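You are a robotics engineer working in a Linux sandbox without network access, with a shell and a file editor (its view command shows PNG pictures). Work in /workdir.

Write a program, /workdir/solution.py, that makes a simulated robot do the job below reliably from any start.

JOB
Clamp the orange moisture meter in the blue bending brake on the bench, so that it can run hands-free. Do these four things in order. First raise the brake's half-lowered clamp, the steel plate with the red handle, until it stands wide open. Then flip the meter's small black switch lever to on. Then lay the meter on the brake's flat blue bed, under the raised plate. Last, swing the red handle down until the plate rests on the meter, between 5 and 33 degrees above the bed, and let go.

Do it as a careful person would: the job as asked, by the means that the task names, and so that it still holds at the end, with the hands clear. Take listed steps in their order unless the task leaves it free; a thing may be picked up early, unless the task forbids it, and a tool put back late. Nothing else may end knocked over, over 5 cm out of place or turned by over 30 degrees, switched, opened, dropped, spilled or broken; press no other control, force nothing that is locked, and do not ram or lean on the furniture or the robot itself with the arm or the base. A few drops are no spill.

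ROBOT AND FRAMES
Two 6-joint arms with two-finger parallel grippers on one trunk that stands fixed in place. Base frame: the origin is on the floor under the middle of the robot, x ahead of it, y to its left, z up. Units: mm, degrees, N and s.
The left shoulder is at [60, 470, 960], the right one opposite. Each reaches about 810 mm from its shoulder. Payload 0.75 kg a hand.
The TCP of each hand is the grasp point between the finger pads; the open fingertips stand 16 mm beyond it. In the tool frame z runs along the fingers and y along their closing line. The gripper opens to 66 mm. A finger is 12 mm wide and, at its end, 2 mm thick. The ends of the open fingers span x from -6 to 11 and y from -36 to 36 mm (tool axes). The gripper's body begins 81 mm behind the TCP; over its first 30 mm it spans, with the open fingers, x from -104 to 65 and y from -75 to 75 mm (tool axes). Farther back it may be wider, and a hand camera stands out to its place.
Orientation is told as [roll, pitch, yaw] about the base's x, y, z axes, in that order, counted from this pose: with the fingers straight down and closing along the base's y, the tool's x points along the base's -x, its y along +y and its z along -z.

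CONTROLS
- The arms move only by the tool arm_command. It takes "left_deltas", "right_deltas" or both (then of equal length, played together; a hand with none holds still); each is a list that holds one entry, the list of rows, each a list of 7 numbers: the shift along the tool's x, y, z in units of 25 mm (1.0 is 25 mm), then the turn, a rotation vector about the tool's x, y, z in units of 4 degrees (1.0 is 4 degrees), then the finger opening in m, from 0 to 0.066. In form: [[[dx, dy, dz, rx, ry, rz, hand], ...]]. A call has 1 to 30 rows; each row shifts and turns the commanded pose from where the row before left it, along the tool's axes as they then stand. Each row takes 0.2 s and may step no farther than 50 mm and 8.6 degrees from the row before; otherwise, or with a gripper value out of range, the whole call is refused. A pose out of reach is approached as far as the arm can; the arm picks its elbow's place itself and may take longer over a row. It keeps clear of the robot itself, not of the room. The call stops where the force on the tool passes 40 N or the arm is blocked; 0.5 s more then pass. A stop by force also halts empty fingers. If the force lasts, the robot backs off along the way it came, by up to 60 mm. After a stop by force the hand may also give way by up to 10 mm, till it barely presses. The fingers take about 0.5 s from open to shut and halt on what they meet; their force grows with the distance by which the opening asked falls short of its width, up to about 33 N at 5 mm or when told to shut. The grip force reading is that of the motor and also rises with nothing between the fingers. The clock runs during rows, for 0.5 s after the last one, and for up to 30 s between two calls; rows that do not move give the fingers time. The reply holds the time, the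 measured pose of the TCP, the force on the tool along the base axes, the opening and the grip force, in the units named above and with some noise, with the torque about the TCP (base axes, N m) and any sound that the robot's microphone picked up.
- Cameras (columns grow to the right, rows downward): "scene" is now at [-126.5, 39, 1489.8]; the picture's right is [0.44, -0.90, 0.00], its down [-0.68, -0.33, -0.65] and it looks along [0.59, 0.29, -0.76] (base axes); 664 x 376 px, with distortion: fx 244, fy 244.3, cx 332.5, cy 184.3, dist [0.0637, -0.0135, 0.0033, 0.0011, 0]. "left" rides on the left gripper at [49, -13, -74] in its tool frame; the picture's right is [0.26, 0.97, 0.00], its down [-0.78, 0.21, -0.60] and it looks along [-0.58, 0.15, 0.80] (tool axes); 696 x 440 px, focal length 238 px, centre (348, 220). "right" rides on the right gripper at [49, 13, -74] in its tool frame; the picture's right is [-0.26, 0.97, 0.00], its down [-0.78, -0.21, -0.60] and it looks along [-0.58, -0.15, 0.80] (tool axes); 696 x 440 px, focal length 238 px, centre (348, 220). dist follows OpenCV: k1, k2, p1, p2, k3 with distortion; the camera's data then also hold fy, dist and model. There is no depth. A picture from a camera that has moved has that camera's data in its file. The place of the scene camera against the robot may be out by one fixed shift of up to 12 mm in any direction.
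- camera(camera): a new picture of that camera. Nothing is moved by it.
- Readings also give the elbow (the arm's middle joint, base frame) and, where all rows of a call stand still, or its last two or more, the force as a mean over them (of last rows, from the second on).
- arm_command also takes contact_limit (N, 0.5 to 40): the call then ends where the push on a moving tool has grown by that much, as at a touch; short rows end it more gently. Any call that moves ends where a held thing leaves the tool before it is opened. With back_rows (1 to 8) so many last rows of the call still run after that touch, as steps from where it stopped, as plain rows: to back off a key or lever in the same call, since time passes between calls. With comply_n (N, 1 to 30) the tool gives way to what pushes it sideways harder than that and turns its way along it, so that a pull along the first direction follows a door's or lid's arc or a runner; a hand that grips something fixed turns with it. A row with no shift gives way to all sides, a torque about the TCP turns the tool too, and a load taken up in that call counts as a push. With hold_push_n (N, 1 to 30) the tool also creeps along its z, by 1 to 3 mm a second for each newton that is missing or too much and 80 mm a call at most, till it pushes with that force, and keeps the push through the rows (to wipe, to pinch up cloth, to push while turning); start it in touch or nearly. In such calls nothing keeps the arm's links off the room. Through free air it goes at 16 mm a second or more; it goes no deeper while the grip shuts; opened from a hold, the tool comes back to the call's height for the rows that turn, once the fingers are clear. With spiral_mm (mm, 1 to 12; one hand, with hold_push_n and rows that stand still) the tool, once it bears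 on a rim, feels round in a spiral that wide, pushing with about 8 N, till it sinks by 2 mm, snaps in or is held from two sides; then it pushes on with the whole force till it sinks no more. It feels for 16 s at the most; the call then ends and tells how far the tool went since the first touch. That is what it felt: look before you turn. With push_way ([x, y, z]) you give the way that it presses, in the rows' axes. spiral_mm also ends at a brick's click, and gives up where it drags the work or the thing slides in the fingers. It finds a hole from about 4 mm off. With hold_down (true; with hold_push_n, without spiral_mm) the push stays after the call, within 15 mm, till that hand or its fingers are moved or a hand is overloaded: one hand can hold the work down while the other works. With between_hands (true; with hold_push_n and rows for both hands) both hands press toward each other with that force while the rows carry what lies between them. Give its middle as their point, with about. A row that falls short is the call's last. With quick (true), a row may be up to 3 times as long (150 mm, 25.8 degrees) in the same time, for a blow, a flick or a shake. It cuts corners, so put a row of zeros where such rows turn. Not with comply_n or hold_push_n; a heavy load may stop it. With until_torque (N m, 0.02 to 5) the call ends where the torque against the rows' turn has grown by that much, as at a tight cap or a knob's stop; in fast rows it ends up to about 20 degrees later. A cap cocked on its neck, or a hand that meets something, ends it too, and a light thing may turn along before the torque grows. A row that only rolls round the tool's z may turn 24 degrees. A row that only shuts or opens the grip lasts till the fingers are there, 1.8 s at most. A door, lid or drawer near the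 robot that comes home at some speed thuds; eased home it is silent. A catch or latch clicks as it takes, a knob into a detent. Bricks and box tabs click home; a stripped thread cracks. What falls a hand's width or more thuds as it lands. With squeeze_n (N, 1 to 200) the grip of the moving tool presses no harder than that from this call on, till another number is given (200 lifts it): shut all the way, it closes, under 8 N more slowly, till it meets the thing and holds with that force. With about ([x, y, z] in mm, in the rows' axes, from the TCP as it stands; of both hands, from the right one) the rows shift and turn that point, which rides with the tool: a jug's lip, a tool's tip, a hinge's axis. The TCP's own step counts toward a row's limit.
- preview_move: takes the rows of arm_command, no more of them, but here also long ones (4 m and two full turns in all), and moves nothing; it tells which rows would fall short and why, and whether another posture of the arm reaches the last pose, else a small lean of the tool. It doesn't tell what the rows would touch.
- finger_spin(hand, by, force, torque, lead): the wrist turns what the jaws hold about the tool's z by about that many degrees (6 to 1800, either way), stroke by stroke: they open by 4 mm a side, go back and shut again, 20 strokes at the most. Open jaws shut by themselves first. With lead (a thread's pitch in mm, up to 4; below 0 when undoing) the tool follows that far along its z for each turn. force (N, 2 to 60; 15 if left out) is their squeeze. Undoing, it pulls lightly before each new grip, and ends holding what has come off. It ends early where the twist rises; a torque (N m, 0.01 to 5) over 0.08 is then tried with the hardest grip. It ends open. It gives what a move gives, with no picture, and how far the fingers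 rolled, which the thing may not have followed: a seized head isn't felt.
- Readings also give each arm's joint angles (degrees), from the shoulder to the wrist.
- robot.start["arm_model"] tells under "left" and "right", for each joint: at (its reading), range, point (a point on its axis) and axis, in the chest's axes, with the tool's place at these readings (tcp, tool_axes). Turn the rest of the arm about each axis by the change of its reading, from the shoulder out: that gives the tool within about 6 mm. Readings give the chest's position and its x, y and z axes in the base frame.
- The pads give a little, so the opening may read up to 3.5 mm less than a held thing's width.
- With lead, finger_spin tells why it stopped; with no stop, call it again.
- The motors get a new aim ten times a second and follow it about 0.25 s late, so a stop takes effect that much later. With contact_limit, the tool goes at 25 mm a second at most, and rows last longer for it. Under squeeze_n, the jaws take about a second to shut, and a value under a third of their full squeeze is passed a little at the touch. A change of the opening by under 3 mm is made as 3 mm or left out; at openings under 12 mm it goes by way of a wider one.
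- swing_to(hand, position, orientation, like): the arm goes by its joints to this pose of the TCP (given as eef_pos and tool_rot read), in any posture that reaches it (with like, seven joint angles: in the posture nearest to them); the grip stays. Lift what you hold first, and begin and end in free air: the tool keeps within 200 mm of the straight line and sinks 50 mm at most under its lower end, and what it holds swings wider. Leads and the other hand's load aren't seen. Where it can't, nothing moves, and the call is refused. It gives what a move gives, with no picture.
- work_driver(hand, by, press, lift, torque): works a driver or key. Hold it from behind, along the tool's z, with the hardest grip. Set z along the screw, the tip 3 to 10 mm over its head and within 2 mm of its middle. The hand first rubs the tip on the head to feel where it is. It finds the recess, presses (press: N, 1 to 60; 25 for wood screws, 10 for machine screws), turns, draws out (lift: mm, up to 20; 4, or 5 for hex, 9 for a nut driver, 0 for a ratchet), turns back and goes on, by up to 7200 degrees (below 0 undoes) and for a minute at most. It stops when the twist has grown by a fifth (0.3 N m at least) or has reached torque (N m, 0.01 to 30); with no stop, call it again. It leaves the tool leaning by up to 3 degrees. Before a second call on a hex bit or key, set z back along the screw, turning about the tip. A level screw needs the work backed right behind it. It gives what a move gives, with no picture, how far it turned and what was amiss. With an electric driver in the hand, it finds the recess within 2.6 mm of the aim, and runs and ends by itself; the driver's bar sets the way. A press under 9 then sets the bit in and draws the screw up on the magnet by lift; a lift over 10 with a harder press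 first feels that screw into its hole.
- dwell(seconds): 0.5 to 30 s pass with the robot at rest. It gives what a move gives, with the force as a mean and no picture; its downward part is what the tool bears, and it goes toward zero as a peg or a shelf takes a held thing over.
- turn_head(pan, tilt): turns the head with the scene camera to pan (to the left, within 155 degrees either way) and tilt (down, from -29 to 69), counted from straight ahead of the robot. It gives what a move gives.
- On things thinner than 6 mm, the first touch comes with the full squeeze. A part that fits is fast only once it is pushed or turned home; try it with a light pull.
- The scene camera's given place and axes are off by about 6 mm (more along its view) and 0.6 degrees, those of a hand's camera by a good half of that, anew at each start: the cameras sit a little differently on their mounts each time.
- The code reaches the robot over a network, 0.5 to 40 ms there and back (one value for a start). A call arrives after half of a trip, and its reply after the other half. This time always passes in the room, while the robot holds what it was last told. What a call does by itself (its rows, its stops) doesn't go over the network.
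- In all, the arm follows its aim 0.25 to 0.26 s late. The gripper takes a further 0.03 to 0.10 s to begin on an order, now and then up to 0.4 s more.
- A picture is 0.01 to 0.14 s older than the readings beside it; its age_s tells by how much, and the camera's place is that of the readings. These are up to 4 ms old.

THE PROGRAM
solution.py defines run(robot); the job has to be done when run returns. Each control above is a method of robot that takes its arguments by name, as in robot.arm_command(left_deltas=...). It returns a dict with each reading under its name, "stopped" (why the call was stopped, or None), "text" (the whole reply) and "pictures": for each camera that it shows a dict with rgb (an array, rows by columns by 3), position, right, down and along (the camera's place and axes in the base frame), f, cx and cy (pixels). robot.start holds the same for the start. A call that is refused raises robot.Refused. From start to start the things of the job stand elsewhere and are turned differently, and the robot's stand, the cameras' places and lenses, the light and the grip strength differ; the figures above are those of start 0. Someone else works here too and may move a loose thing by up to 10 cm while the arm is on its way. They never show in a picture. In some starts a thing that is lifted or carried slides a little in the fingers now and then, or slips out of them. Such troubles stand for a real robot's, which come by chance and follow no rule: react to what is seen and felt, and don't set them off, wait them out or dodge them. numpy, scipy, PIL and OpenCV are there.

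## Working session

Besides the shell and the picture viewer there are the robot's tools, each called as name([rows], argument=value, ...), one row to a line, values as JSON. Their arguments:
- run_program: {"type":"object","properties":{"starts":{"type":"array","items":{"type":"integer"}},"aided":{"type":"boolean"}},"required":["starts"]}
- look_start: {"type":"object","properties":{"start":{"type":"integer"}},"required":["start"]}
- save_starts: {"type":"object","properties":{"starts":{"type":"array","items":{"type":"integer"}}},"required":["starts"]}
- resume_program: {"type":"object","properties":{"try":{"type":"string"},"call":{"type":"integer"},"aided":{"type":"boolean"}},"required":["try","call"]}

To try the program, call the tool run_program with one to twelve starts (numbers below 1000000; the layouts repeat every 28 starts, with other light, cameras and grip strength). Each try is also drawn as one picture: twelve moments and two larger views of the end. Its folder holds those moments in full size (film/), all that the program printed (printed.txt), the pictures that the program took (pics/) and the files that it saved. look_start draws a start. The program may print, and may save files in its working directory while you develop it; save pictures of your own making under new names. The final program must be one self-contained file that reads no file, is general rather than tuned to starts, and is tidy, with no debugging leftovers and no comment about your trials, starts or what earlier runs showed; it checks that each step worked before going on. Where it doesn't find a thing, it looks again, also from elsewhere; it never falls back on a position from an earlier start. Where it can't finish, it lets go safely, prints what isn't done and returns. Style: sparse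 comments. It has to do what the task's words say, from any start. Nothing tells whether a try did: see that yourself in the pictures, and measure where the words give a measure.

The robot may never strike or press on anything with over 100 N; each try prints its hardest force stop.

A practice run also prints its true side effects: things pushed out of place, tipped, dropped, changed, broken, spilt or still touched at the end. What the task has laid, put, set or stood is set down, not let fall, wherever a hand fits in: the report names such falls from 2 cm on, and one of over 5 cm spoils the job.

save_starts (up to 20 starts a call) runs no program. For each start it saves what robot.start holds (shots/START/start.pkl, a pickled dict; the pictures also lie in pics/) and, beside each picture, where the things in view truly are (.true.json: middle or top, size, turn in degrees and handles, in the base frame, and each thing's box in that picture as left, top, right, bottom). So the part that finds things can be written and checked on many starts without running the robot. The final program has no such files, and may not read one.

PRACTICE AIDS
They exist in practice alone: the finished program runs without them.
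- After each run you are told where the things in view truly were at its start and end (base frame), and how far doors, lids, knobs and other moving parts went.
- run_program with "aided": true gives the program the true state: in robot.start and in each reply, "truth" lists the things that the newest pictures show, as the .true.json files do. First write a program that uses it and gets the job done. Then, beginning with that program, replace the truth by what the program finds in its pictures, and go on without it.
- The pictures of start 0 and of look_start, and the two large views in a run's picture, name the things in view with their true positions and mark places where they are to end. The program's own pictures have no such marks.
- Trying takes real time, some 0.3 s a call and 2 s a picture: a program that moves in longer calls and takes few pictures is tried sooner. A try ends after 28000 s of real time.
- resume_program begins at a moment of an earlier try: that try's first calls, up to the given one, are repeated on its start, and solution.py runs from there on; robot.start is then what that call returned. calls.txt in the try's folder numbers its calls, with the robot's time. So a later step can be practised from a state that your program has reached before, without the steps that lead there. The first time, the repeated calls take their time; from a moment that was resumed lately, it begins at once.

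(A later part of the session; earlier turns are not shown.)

run_program(starts=[332,333,334,335,336,337,338,339])

```text
start 332: the program ran to its end; ended at 321 s after 166 calls; force stops 0; side effects: none; picture: runs/041_start332/film.png
truly, at the start (base frame, mm): flashing brake clamp middle [620.0, 170.0, 1035.0], turned to 35.0 degrees (shut 0.0, open 85.0); moisture meter power switch middle [437.0, 25.0, 904.0], turned to -0.0 degrees (shut 0.0, open 50.0); moisture meter middle [476.0, 36.0, 874.0], turned -75.0 degrees; flashing brake bed top [620.0, 105.0, 960.0], turned 0.0 degrees; emergency light cord middle [615.0, 413.0, 1117.0]; anchors tilt bin middle [538.0, 267.0, 1321.0], turned to -0.0 degrees (shut 0.0, open 42.0); duct fan wheel middle [627.0, 620.0, 960.0], turned to -0.0 degrees (shut 0.0, open 360.0); barb tees tilt bin middle [663.0, 267.0, 1321.0], turned to -0.0 degrees (shut 0.0, open 42.0)
truly, at the end (base frame, mm): flashing brake clamp middle [620.0, 157.0, 1015.0], turned to 18.9 degrees (shut 0.0, open 85.0); moisture meter power switch middle [549.0, 70.0, 1004.0], turned to 49.9 degrees (shut 0.0, open 50.0); moisture meter middle [564.0, 94.0, 974.0], turned -31.0 degrees; anchors tilt bin middle [538.0, 267.0, 1321.0], turned to -0.0 degrees (shut 0.0, open 42.0)
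truly, parts that move: flashing brake clamp turns from 0 (shut) to 85 (open) degrees: 35 at the start, 18.9 to 85 on the way, 18.9 at the end; moisture meter power switch turns from 0 (shut) to 50 (open) degrees: -0 at the start, -0 to 49.9 on the way, 49.9 at the end; anchors tilt bin turns from 0 (shut) to 42 (open) degrees: -0 at the start, -0 to -0 on the way, -0 at the end; duct fan wheel turns from 0 (shut) to 360 (open) degrees: -0 at the start, -0 to -0 on the way, -0 at the end; barb tees tilt bin turns from 0 (shut) to 42 (open) degrees: -0 at the start, -0 to -0 on the way, -0 at the end; flashing brake apron lever turns from 0 (shut) to 92 (open) degrees: -0 at the start, -0 to -0 on the way, -0 at the end; clamps tilt bin turns from 0 (shut) to 42 (open) degrees: -0 at the start, -0 to -0 on the way, -0 at the end; flashing strip leg turns from 0 (shut) to 110 (open) degrees: 0 at the start, 0 to 0 on the way, 0 at the end
Trying again: the meter isn't where it was.
Done: the meter is on, and the plate rests on it at 19 degrees.

start 333: the program ran to its end; ended at 349 s after 175 calls; force stops 0; side effects: none; picture: runs/041_start333/film.png
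truly, at the start (base frame, mm): flashing brake clamp middle [570.0, 120.0, 1035.0], turned to 35.0 degrees (shut 0.0, open 85.0); moisture meter power switch middle [359.0, -69.0, 904.0], turned to -0.0 degrees (shut 0.0, open 50.0); moisture meter middle [392.0, -46.0, 874.0], turned -56.0 degrees; flashing brake bed top [570.0, 55.0, 960.0], turned 0.0 degrees; emergency light cord middle [565.0, 363.0, 1117.0]; duct fan wheel middle [577.0, 570.0, 960.0], turned to -0.0 degrees (shut 0.0, open 360.0); anchors tilt bin middle [488.0, 217.0, 1321.0], turned to -0.0 degrees (shut 0.0, open 42.0); duct fan power switch middle [580.0, 686.0, 907.0], turned to -0.0 degrees (shut 0.0, open 50.0); barb tees tilt bin middle [612.0, 217.0, 1321.0], turned to -0.0 degrees (shut 0.0, open 42.0)
truly, at the end (base frame, mm): flashing brake clamp middle [570.0, 106.0, 1010.0], turned to 15.8 degrees (shut 0.0, open 85.0); moisture meter power switch middle [503.0, 27.0, 1004.0], turned to 50.0 degrees (shut 0.0, open 50.0); moisture meter middle [527.0, 41.0, 974.0], turned -61.0 degrees; flashing brake bed top [570.0, 55.0, 960.0], turned 0.0 degrees; anchors tilt bin middle [488.0, 217.0, 1321.0], turned to -0.0 degrees (shut 0.0, open 42.0)
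truly, parts that move: flashing brake clamp turns from 0 (shut) to 85 (open) degrees: 35 at the start, 15.8 to 85 on the way, 15.8 at the end; moisture meter power switch turns from 0 (shut) to 50 (open) degrees: -0 at the start, -0 to 50 on the way, 50 at the end; duct fan wheel turns from 0 (shut) to 360 (open) degrees: -0 at the start, -0 to -0 on the way, -0 at the end; anchors tilt bin turns from 0 (shut) to 42 (open) degrees: -0 at the start, -0 to -0 on the way, -0 at the end; duct fan power switch turns from 0 (shut) to 50 (open) degrees: -0 at the start, -0 to -0 on the way, -0 at the end; barb tees tilt bin turns from 0 (shut) to 42 (open) degrees: -0 at the start, -0 to -0 on the way, -0 at the end; flashing brake apron lever turns from 0 (shut) to 92 (open) degrees: -0 at the start, -0 to -0 on the way, -0 at the end; clamps tilt bin turns from 0 (shut) to 42 (open) degrees: -0 at the start, -0 to -0 on the way, -0 at the end
Done: the meter is on, and the plate rests on it at 16 degrees.

start 334: the program ran to its end; ended at 228 s after 112 calls; force stops 0; side effects: none; picture: runs/041_start334/film.png
truly, at the start (base frame, mm): flashing brake clamp middle [570.0, 120.0, 1035.0], turned to 35.0 degrees (shut 0.0, open 85.0); moisture meter power switch middle [349.0, 29.0, 904.0], turned to -0.0 degrees (shut 0.0, open 50.0); moisture meter middle [351.0, 69.0, 874.0], turned -3.0 degrees; flashing brake bed top [570.0, 55.0, 960.0], turned 0.0 degrees; emergency light cord middle [565.0, 363.0, 1117.0]; duct fan wheel middle [577.0, 570.0, 960.0], turned to -0.0 degrees (shut 0.0, open 360.0); anchors tilt bin middle [488.0, 217.0, 1321.0], turned to -0.0 degrees (shut 0.0, open 42.0); barb tees tilt bin middle [612.0,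 217.0, 1321.0], turned to -0.0 degrees (shut 0.0, open 42.0)
truly, at the end (base frame, mm): flashing brake clamp middle [570.0, 108.0, 1015.0], turned to 19.0 degrees (shut 0.0, open 85.0); moisture meter power switch middle [502.0, 19.0, 1004.0], turned to 50.0 degrees (shut 0.0, open 50.0); moisture meter middle [514.0, 44.0, 974.0], turned -25.0 degrees; flashing brake bed top [570.0, 55.0, 960.0], turned 0.0 degrees; anchors tilt bin middle [488.0, 217.0, 1321.0], turned to -0.0 degrees (shut 0.0, open 42.0)
truly, parts that move: flashing brake clamp turns from 0 (shut) to 85 (open) degrees: 35 at the start, 19 to 85 on the way, 19 at the end; moisture meter power switch turns from 0 (shut) to 50 (open) degrees: -0 at the start, -0 to 50 on the way, 50 at the end; duct fan wheel turns from 0 (shut) to 360 (open) degrees: -0 at the start, -0 to -0 on the way, -0 at the end; anchors tilt bin turns from 0 (shut) to 42 (open) degrees: -0 at the start, -0 to -0 on the way, -0 at the end; barb tees tilt bin turns from 0 (shut) to 42 (open) degrees: -0 at the start, -0 to -0 on the way, -0 at the end; flashing brake apron lever turns from 0 (shut) to 92 (open) degrees: -0 at the start, -0 to -0 on the way, -0 at the end; clamps tilt bin turns from 0 (shut) to 42 (open) degrees: -0 at the start, -0 to -0 on the way, -0 at the end; flashing strip leg turns from 0 (shut) to 110 (open) degrees: 0 at the start, 0 to 0 on the way, 0 at the end
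Done: the meter is on, and the plate rests on it at 19 degrees.

start 335: the program ran to its end; ended at 406 s after 209 calls; force stops 2, the hardest at 40 N; side effects: none; picture: runs/041_start335/film.png
truly, at the start (base frame, mm): flashing brake clamp middle [570.0, 120.0, 1035.0], turned to 35.0 degrees (shut 0.0, open 85.0); moisture meter power switch middle [378.0, 1.0, 904.0], turned to -0.0 degrees (shut 0.0, open 50.0); moisture meter middle [416.0, -13.0, 874.0], turned -110.0 degrees; flashing brake bed top [570.0, 55.0, 960.0], turned 0.0 degrees; emergency light cord middle [565.0, 363.0, 1117.0]; duct fan wheel middle [577.0, 570.0, 960.0], turned to -0.0 degrees (shut 0.0, open 360.0); anchors tilt bin middle [488.0, 217.0, 1321.0], turned to -0.0 degrees (shut 0.0, open 42.0); duct fan power switch middle [580.0, 686.0, 907.0], turned to -0.0 degrees (shut 0.0, open 50.0); barb tees tilt bin middle [612.0, 217.0, 1321.0], turned to -0.0 degrees (shut 0.0, open 42.0)
truly, at the end (base frame, mm): flashing brake clamp middle [570.0, 106.0, 1011.0], turned to 16.4 degrees (shut 0.0, open 85.0); moisture meter power switch middle [502.0, 30.0, 1004.0], turned to 50.0 degrees (shut 0.0, open 50.0); moisture meter middle [527.0, 44.0, 974.0], turned -60.0 degrees; flashing brake bed top [570.0, 55.0, 960.0], turned 0.0 degrees; anchors tilt bin middle [488.0, 217.0, 1321.0], turned to -0.0 degrees (shut 0.0, open 42.0); duct fan wheel middle [577.0, 570.0, 960.0], turned to -0.0 degrees (shut 0.0, open 360.0)
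truly, parts that move: flashing brake clamp turns from 0 (shut) to 85 (open) degrees: 35 at the start, 16.4 to 85 on the way, 16.4 at the end; moisture meter power switch turns from 0 (shut) to 50 (open) degrees: -0 at the start, -0 to 50 on the way, 50 at the end; duct fan wheel turns from 0 (shut) to 360 (open) degrees: -0 at the start, -0 to -0 on the way, -0 at the end; anchors tilt bin turns from 0 (shut) to 42 (open) degrees: -0 at the start, -0 to -0 on the way, -0 at the end; duct fan power switch turns from 0 (shut) to 50 (open) degrees: -0 at the start, -0 to -0 on the way, -0 at the end; barb tees tilt bin turns from 0 (shut) to 42 (open) degrees: -0 at the start, -0 to -0 on the way, -0 at the end; flashing brake apron lever turns from 0 (shut) to 92 (open) degrees: -0 at the start, -0 to -0 on the way, -0 at the end; clamps tilt bin turns from 0 (shut) to 42 (open) degrees: -0 at the start, -0 to -0 on the way, -0 at the end
Trying again: the meter slipped out of the fingers.
Done: the meter is on, and the plate rests on it at 16 degrees.

start 336: the program ran to its end; ended at 289 s after 144 calls; force stops 0; side effects: none; picture: runs/041_start336/film.png
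truly, at the start (base frame, mm): flashing brake clamp middle [570.0, 170.0, 1035.0], turned to 35.0 degrees (shut 0.0, open 85.0); moisture meter power switch middle [394.0, -25.0, 904.0], turned to -0.0 degrees (shut 0.0, open 50.0); moisture meter middle [431.0, -8.0, 874.0], turned -66.0 degrees; flashing brake bed top [570.0, 105.0, 960.0], turned 0.0 degrees; emergency light cord middle [565.0, 413.0, 1117.0]; anchors tilt bin middle [487.0, 267.0, 1321.0], turned to -0.0 degrees (shut 0.0, open 42.0); duct fan wheel middle [577.0, 620.0, 960.0], turned to -0.0 degrees (shut 0.0, open 360.0); barb tees tilt bin middle [612.0, 267.0, 1321.0], turned to -0.0 degrees (shut 0.0, open 42.0)
truly, at the end (base frame, mm): flashing brake clamp middle [570.0, 157.0, 1015.0], turned to 18.9 degrees (shut 0.0, open 85.0); moisture meter power switch middle [519.0, 70.0, 1004.0], turned to 49.9 degrees (shut 0.0, open 50.0); moisture meter middle [533.0, 94.0, 974.0], turned -30.0 degrees; flashing brake bed top [570.0, 105.0, 960.0], turned 0.0 degrees; anchors tilt bin middle [487.0, 267.0, 1321.0], turned to -0.0 degrees (shut 0.0, open 42.0)
truly, parts that move: flashing brake clamp turns from 0 (shut) to 85 (open) degrees: 35 at the start, 18.9 to 85 on the way, 18.9 at the end; moisture meter power switch turns from 0 (shut) to 50 (open) degrees: -0 at the start, -0 to 49.9 on the way, 49.9 at the end; anchors tilt bin turns from 0 (shut) to 42 (open) degrees: -0 at the start, -0 to -0 on the way, -0 at the end; duct fan wheel turns from 0 (shut) to 360 (open) degrees: -0 at the start, -0 to -0 on the way, -0 at the end; barb tees tilt bin turns from 0 (shut) to 42 (open) degrees: -0 at the start, -0 to -0 on the way, -0 at the end; flashing brake apron lever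 turns from 0 (shut) to 92 (open) degrees: -0 at the start, -0 to -0 on the way, -0 at the end; clamps tilt bin turns from 0 (shut) to 42 (open) degrees: -0 at the start, -0 to -0 on the way, -0 at the end; flashing strip leg turns from 0 (shut) to 110 (open) degrees: 0 at the start, 0 to 0 on the way, 0 at the end
Trying again: the meter isn't where it was.
Done: the meter is on, and the plate rests on it at 19 degrees.

start 337: the program ran to its end; ended at 275 s after 139 calls; force stops 0; side effects: none; picture: runs/041_start337/film.png
truly, at the start (base frame, mm): flashing brake clamp middle [570.0, 120.0, 1035.0], turned to 35.0 degrees (shut 0.0, open 85.0); moisture meter power switch middle [376.0, -76.0, 904.0], turned to -0.0 degrees (shut 0.0, open 50.0); moisture meter middle [397.0, -40.0, 874.0], turned -31.0 degrees; flashing brake bed top [570.0, 55.0, 960.0], turned 0.0 degrees; emergency light cord middle [565.0, 363.0, 1117.0]; anchors tilt bin middle [488.0, 217.0, 1321.0], turned to -0.0 degrees (shut 0.0, open 42.0); duct fan wheel middle [577.0, 570.0, 960.0], turned to -0.0 degrees (shut 0.0, open 360.0); barb tees tilt bin middle [612.0, 217.0, 1321.0], turned to -0.0 degrees (shut 0.0, open 42.0); duct fan power switch middle [580.0, 686.0, 907.0], turned to -0.0 degrees (shut 0.0, open 50.0)
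truly, at the end (base frame, mm): flashing brake clamp middle [570.0, 107.0, 1015.0], turned to 19.0 degrees (shut 0.0, open 85.0); moisture meter power switch middle [522.0, 19.0, 1004.0], turned to 50.0 degrees (shut 0.0, open 50.0); moisture meter middle [534.0, 44.0, 974.0], turned -25.0 degrees; flashing brake bed top [570.0, 55.0, 960.0], turned 0.0 degrees; anchors tilt bin middle [488.0, 217.0, 1321.0], turned to -0.0 degrees (shut 0.0, open 42.0)
truly, parts that move: flashing brake clamp turns from 0 (shut) to 85 (open) degrees: 35 at the start, 19 to 85 on the way, 19 at the end; moisture meter power switch turns from 0 (shut) to 50 (open) degrees: -0 at the start, -0 to 50 on the way, 50 at the end; anchors tilt bin turns from 0 (shut) to 42 (open) degrees: -0 at the start, -0 to -0 on the way, -0 at the end; duct fan wheel turns from 0 (shut) to 360 (open) degrees: -0 at the start, -0 to -0 on the way, -0 at the end; barb tees tilt bin turns from 0 (shut) to 42 (open) degrees: -0 at the start, -0 to -0 on the way, -0 at the end; duct fan power switch turns from 0 (shut) to 50 (open) degrees: -0 at the start, -0 to -0 on the way, -0 at the end; flashing brake apron lever turns from 0 (shut) to 92 (open) degrees: -0 at the start, -0 to -0 on the way, -0 at the end; clamps tilt bin turns from 0 (shut) to 42 (open) degrees: -0 at the start, -0 to -0 on the way, -0 at the end
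Done: the meter is on, and the plate rests on it at 18 degrees.

start 338: the program ran to its end; ended at 306 s after 167 calls; force stops 3, the hardest at 40 N; side effects: none; picture: runs/041_start338/film.png
truly, at the start (base frame, mm): flashing brake clamp middle [570.0, 170.0, 1035.0], turned to 35.0 degrees (shut 0.0, open 85.0); moisture meter power switch middle [408.0, 36.0, 904.0], turned to -0.0 degrees (shut 0.0, open 50.0); moisture meter middle [394.0, -2.0, 874.0], turned 160.0 degrees; flashing brake bed top [570.0, 105.0, 960.0], turned 0.0 degrees; emergency light cord middle [565.0, 413.0, 1117.0]; anchors tilt bin middle [487.0, 267.0, 1321.0], turned to -0.0 degrees (shut 0.0, open 42.0); duct fan wheel middle [577.0, 620.0, 960.0], turned to -0.0 degrees (shut 0.0, open 360.0); barb tees tilt bin middle [612.0, 267.0, 1321.0], turned to -0.0 degrees (shut 0.0, open 42.0)
truly, at the end (base frame, mm): flashing brake clamp middle [570.0, 157.0, 1012.0], turned to 17.4 degrees (shut 0.0, open 85.0); moisture meter power switch middle [501.0, 79.0, 1004.0], turned to 50.0 degrees (shut 0.0, open 50.0); moisture meter middle [524.0, 95.0, 974.0], turned -55.0 degrees; flashing brake bed top [570.0, 105.0, 960.0], turned 0.0 degrees; anchors tilt bin middle [487.0, 267.0, 1321.0], turned to -0.0 degrees (shut 0.0, open 42.0)
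truly, parts that move: flashing brake clamp turns from 0 (shut) to 85 (open) degrees: 35 at the start, 17.4 to 85 on the way, 17.4 at the end; moisture meter power switch turns from 0 (shut) to 50 (open) degrees: -0 at the start, -0 to 50 on the way, 50 at the end; anchors tilt bin turns from 0 (shut) to 42 (open) degrees: -0 at the start, -0 to -0 on the way, -0 at the end; duct fan wheel turns from 0 (shut) to 360 (open) degrees: -0 at the start, -0 to -0 on the way, -0 at the end; barb tees tilt bin turns from 0 (shut) to 42 (open) degrees: -0 at the start, -0 to -0 on the way, -0 at the end; flashing brake apron lever turns from 0 (shut) to 92 (open) degrees: -0 at the start, -0 to -0 on the way, -0 at the end; clamps tilt bin turns from 0 (shut) to 42 (open) degrees: -0 at the start, -0 to -0 on the way, -0 at the end; flashing strip leg turns from 0 (shut) to 110 (open) degrees: 0 at the start, 0 to 0 on the way, 0 at the end
Done: the meter is on, and the plate rests on it at 17 degrees.

start 339: the program ran to its end; ended at 273 s after 142 calls; force stops 1, the hardest at 40 N; side effects: none; picture: runs/041_start339/film.png
truly, at the start (base frame, mm): flashing brake clamp middle [570.0, 170.0, 1035.0], turned to 35.0 degrees (shut 0.0, open 85.0); moisture meter power switch middle [340.0, 3.0, 904.0], turned to -0.0 degrees (shut 0.0, open 50.0); moisture meter middle [380.0, 2.0, 874.0], turned -91.0 degrees; flashing brake bed top [570.0, 105.0, 960.0], turned 0.0 degrees; emergency light cord middle [565.0, 413.0, 1117.0]; anchors tilt bin middle [487.0, 267.0, 1321.0], turned to -0.0 degrees (shut 0.0, open 42.0); duct fan wheel middle [577.0, 620.0, 960.0], turned to -0.0 degrees (shut 0.0, open 360.0); barb tees tilt bin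 middle [612.0, 267.0, 1321.0], turned to -0.0 degrees (shut 0.0, open 42.0)
truly, at the end (base frame, mm): flashing brake clamp middle [570.0, 158.0, 1015.0], turned to 19.1 degrees (shut 0.0, open 85.0); moisture meter power switch middle [512.0, 69.0, 1004.0], turned to 49.9 degrees (shut 0.0, open 50.0); moisture meter middle [524.0, 95.0, 974.0], turned -25.0 degrees; flashing brake bed top [570.0, 105.0, 960.0], turned 0.0 degrees; anchors tilt bin middle [487.0, 267.0, 1321.0], turned to -0.0 degrees (shut 0.0, open 42.0)
truly, parts that move: flashing brake clamp turns from 0 (shut) to 85 (open) degrees: 35 at the start, 19.1 to 85 on the way, 19.1 at the end; moisture meter power switch turns from 0 (shut) to 50 (open) degrees: -0 at the start, -0 to 49.9 on the way, 49.9 at the end; anchors tilt bin turns from 0 (shut) to 42 (open) degrees: -0 at the start, -0 to -0 on the way, -0 at the end; duct fan wheel turns from 0 (shut) to 360 (open) degrees: -0 at the start, -0 to -0 on the way, -0 at the end; barb tees tilt bin turns from 0 (shut) to 42 (open) degrees: -0 at the start, -0 to -0 on the way, -0 at the end; flashing brake apron lever turns from 0 (shut) to 92 (open) degrees: -0 at the start, -0 to -0 on the way, -0 at the end; clamps tilt bin turns from 0 (shut) to 42 (open) degrees: -0 at the start, -0 to -0 on the way, -0 at the end; flashing strip leg turns from 0 (shut) to 110 (open) degrees: 0 at the start, 0 to 0 on the way, 0 at the end
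Done: the meter is on, and the plate rests on it at 19 degrees.
```

```bash
cd /workdir && cmp solution.py /tmp/before.py && echo unchanged; grep -n "open(\|pickle\|truth\|imwrite\|dbg" solution.py; for d in runs/039_* runs/040_* runs/041_*; do grep -H -v "^Done" $d/printed.txt; done; for s in 040_start331 041_start335 041_start338 041_start339; do echo $s; grep -v "arm_command$\|camera$" runs/$s/calls.txt | cut -c1-200; done; ls runs/041_start335/pics | grep png | tr '\n' ' '
```

```text
unchanged
runs/039_start312/printed.txt:Trying again: the meter slid toward the fingertips and was put down.
runs/039_start316/printed.txt:Trying again: the meter isn't where it was.
runs/039_start320/printed.txt:Trying again: the meter isn't where it was.
runs/039_start323/printed.txt:Trying again: the meter isn't where it was.
runs/040_start326/printed.txt:Trying again: the meter isn't where it was.
runs/040_start328/printed.txt:Trying again: the meter isn't where it was.
runs/040_start331/printed.txt:Trying again: the meter isn't where it was.
runs/041_start332/printed.txt:Trying again: the meter isn't where it was.
runs/041_start335/printed.txt:Trying again: the meter slipped out of the fingers.
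runs/041_start336/printed.txt:Trying again: the meter isn't where it was.
040_start331
041_start335
041_start338
041_start339
000_left.png 000_right.png 000_scene.png 001_scene.png 002_scene.png 009_left.png 012_left.png 027_left.png 032_scene.png 033_scene.png 037_left.png 041_left.png 044_left.png 047_left.png 049_left.png 053_left.png 055_left.png 061_left.png 068_right.png 071_right.png 075_right.png 080_left.png 082_left.png 101_right.png 107_right.png 113_left.png 117_left.png 121_left.png 123_left.png 125_left.png 127_left.png 133_left.png 140_right.png 143_right.png 146_right.png 149_right.png 151_right.png 153_right.png 162_scene.png 165_right.png 168_right.png 172_right.png 174_right.png 176_right.png 178_right.png 184_right.png 186_right.png 190_right.png 193_right.png 196_right.png 198_right.png 200_right.png 202_right.png 205_right.png 207_right.png 209_right.png 211_right.png 213_right.png 219_right.png 225_left.png 227_left.png 240_left.png 245_scene.png 
```

View /workdir/runs/041_start335/film.png

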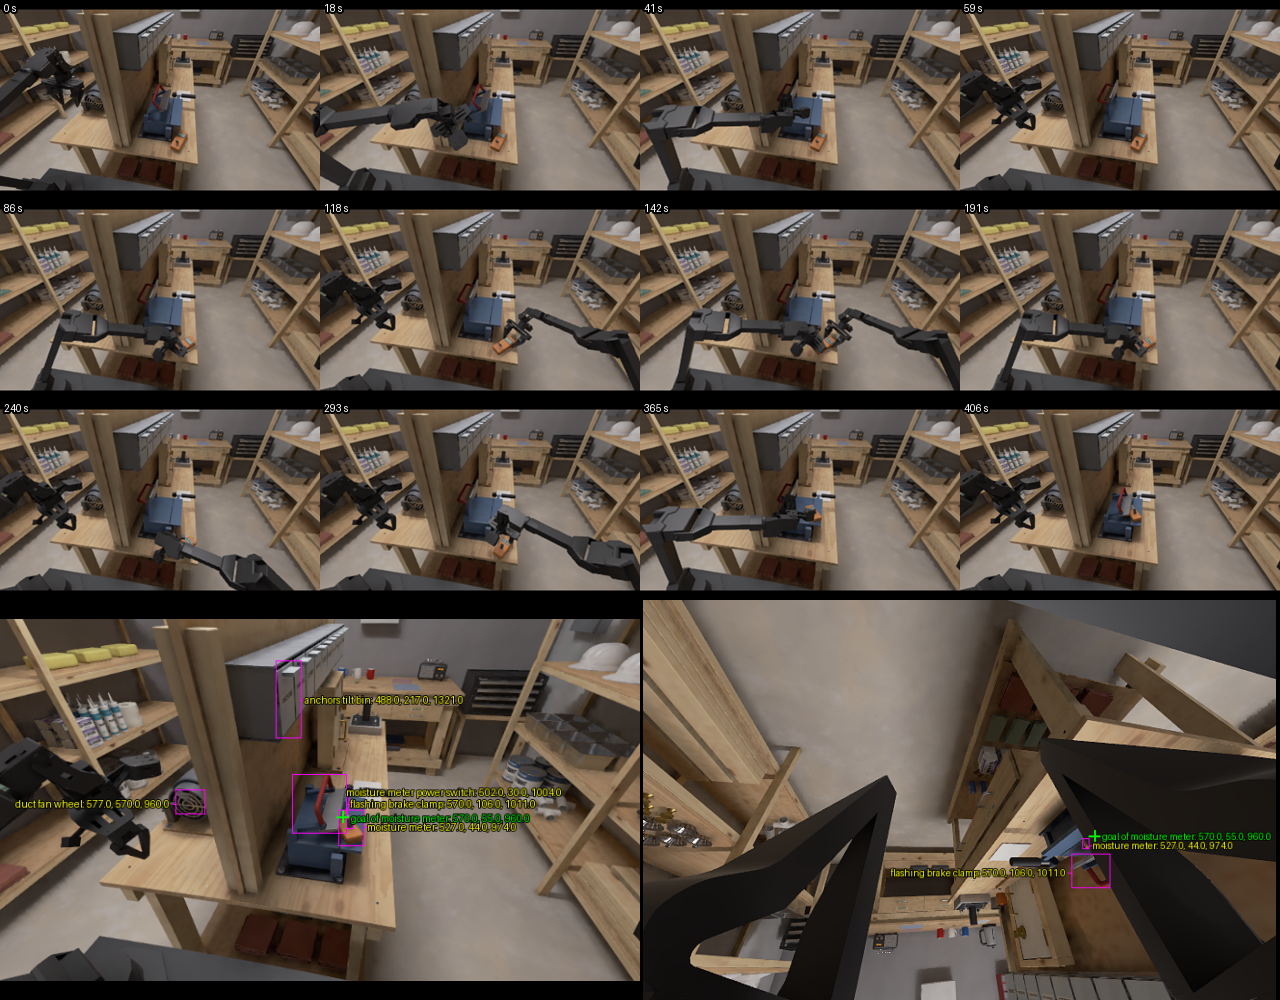

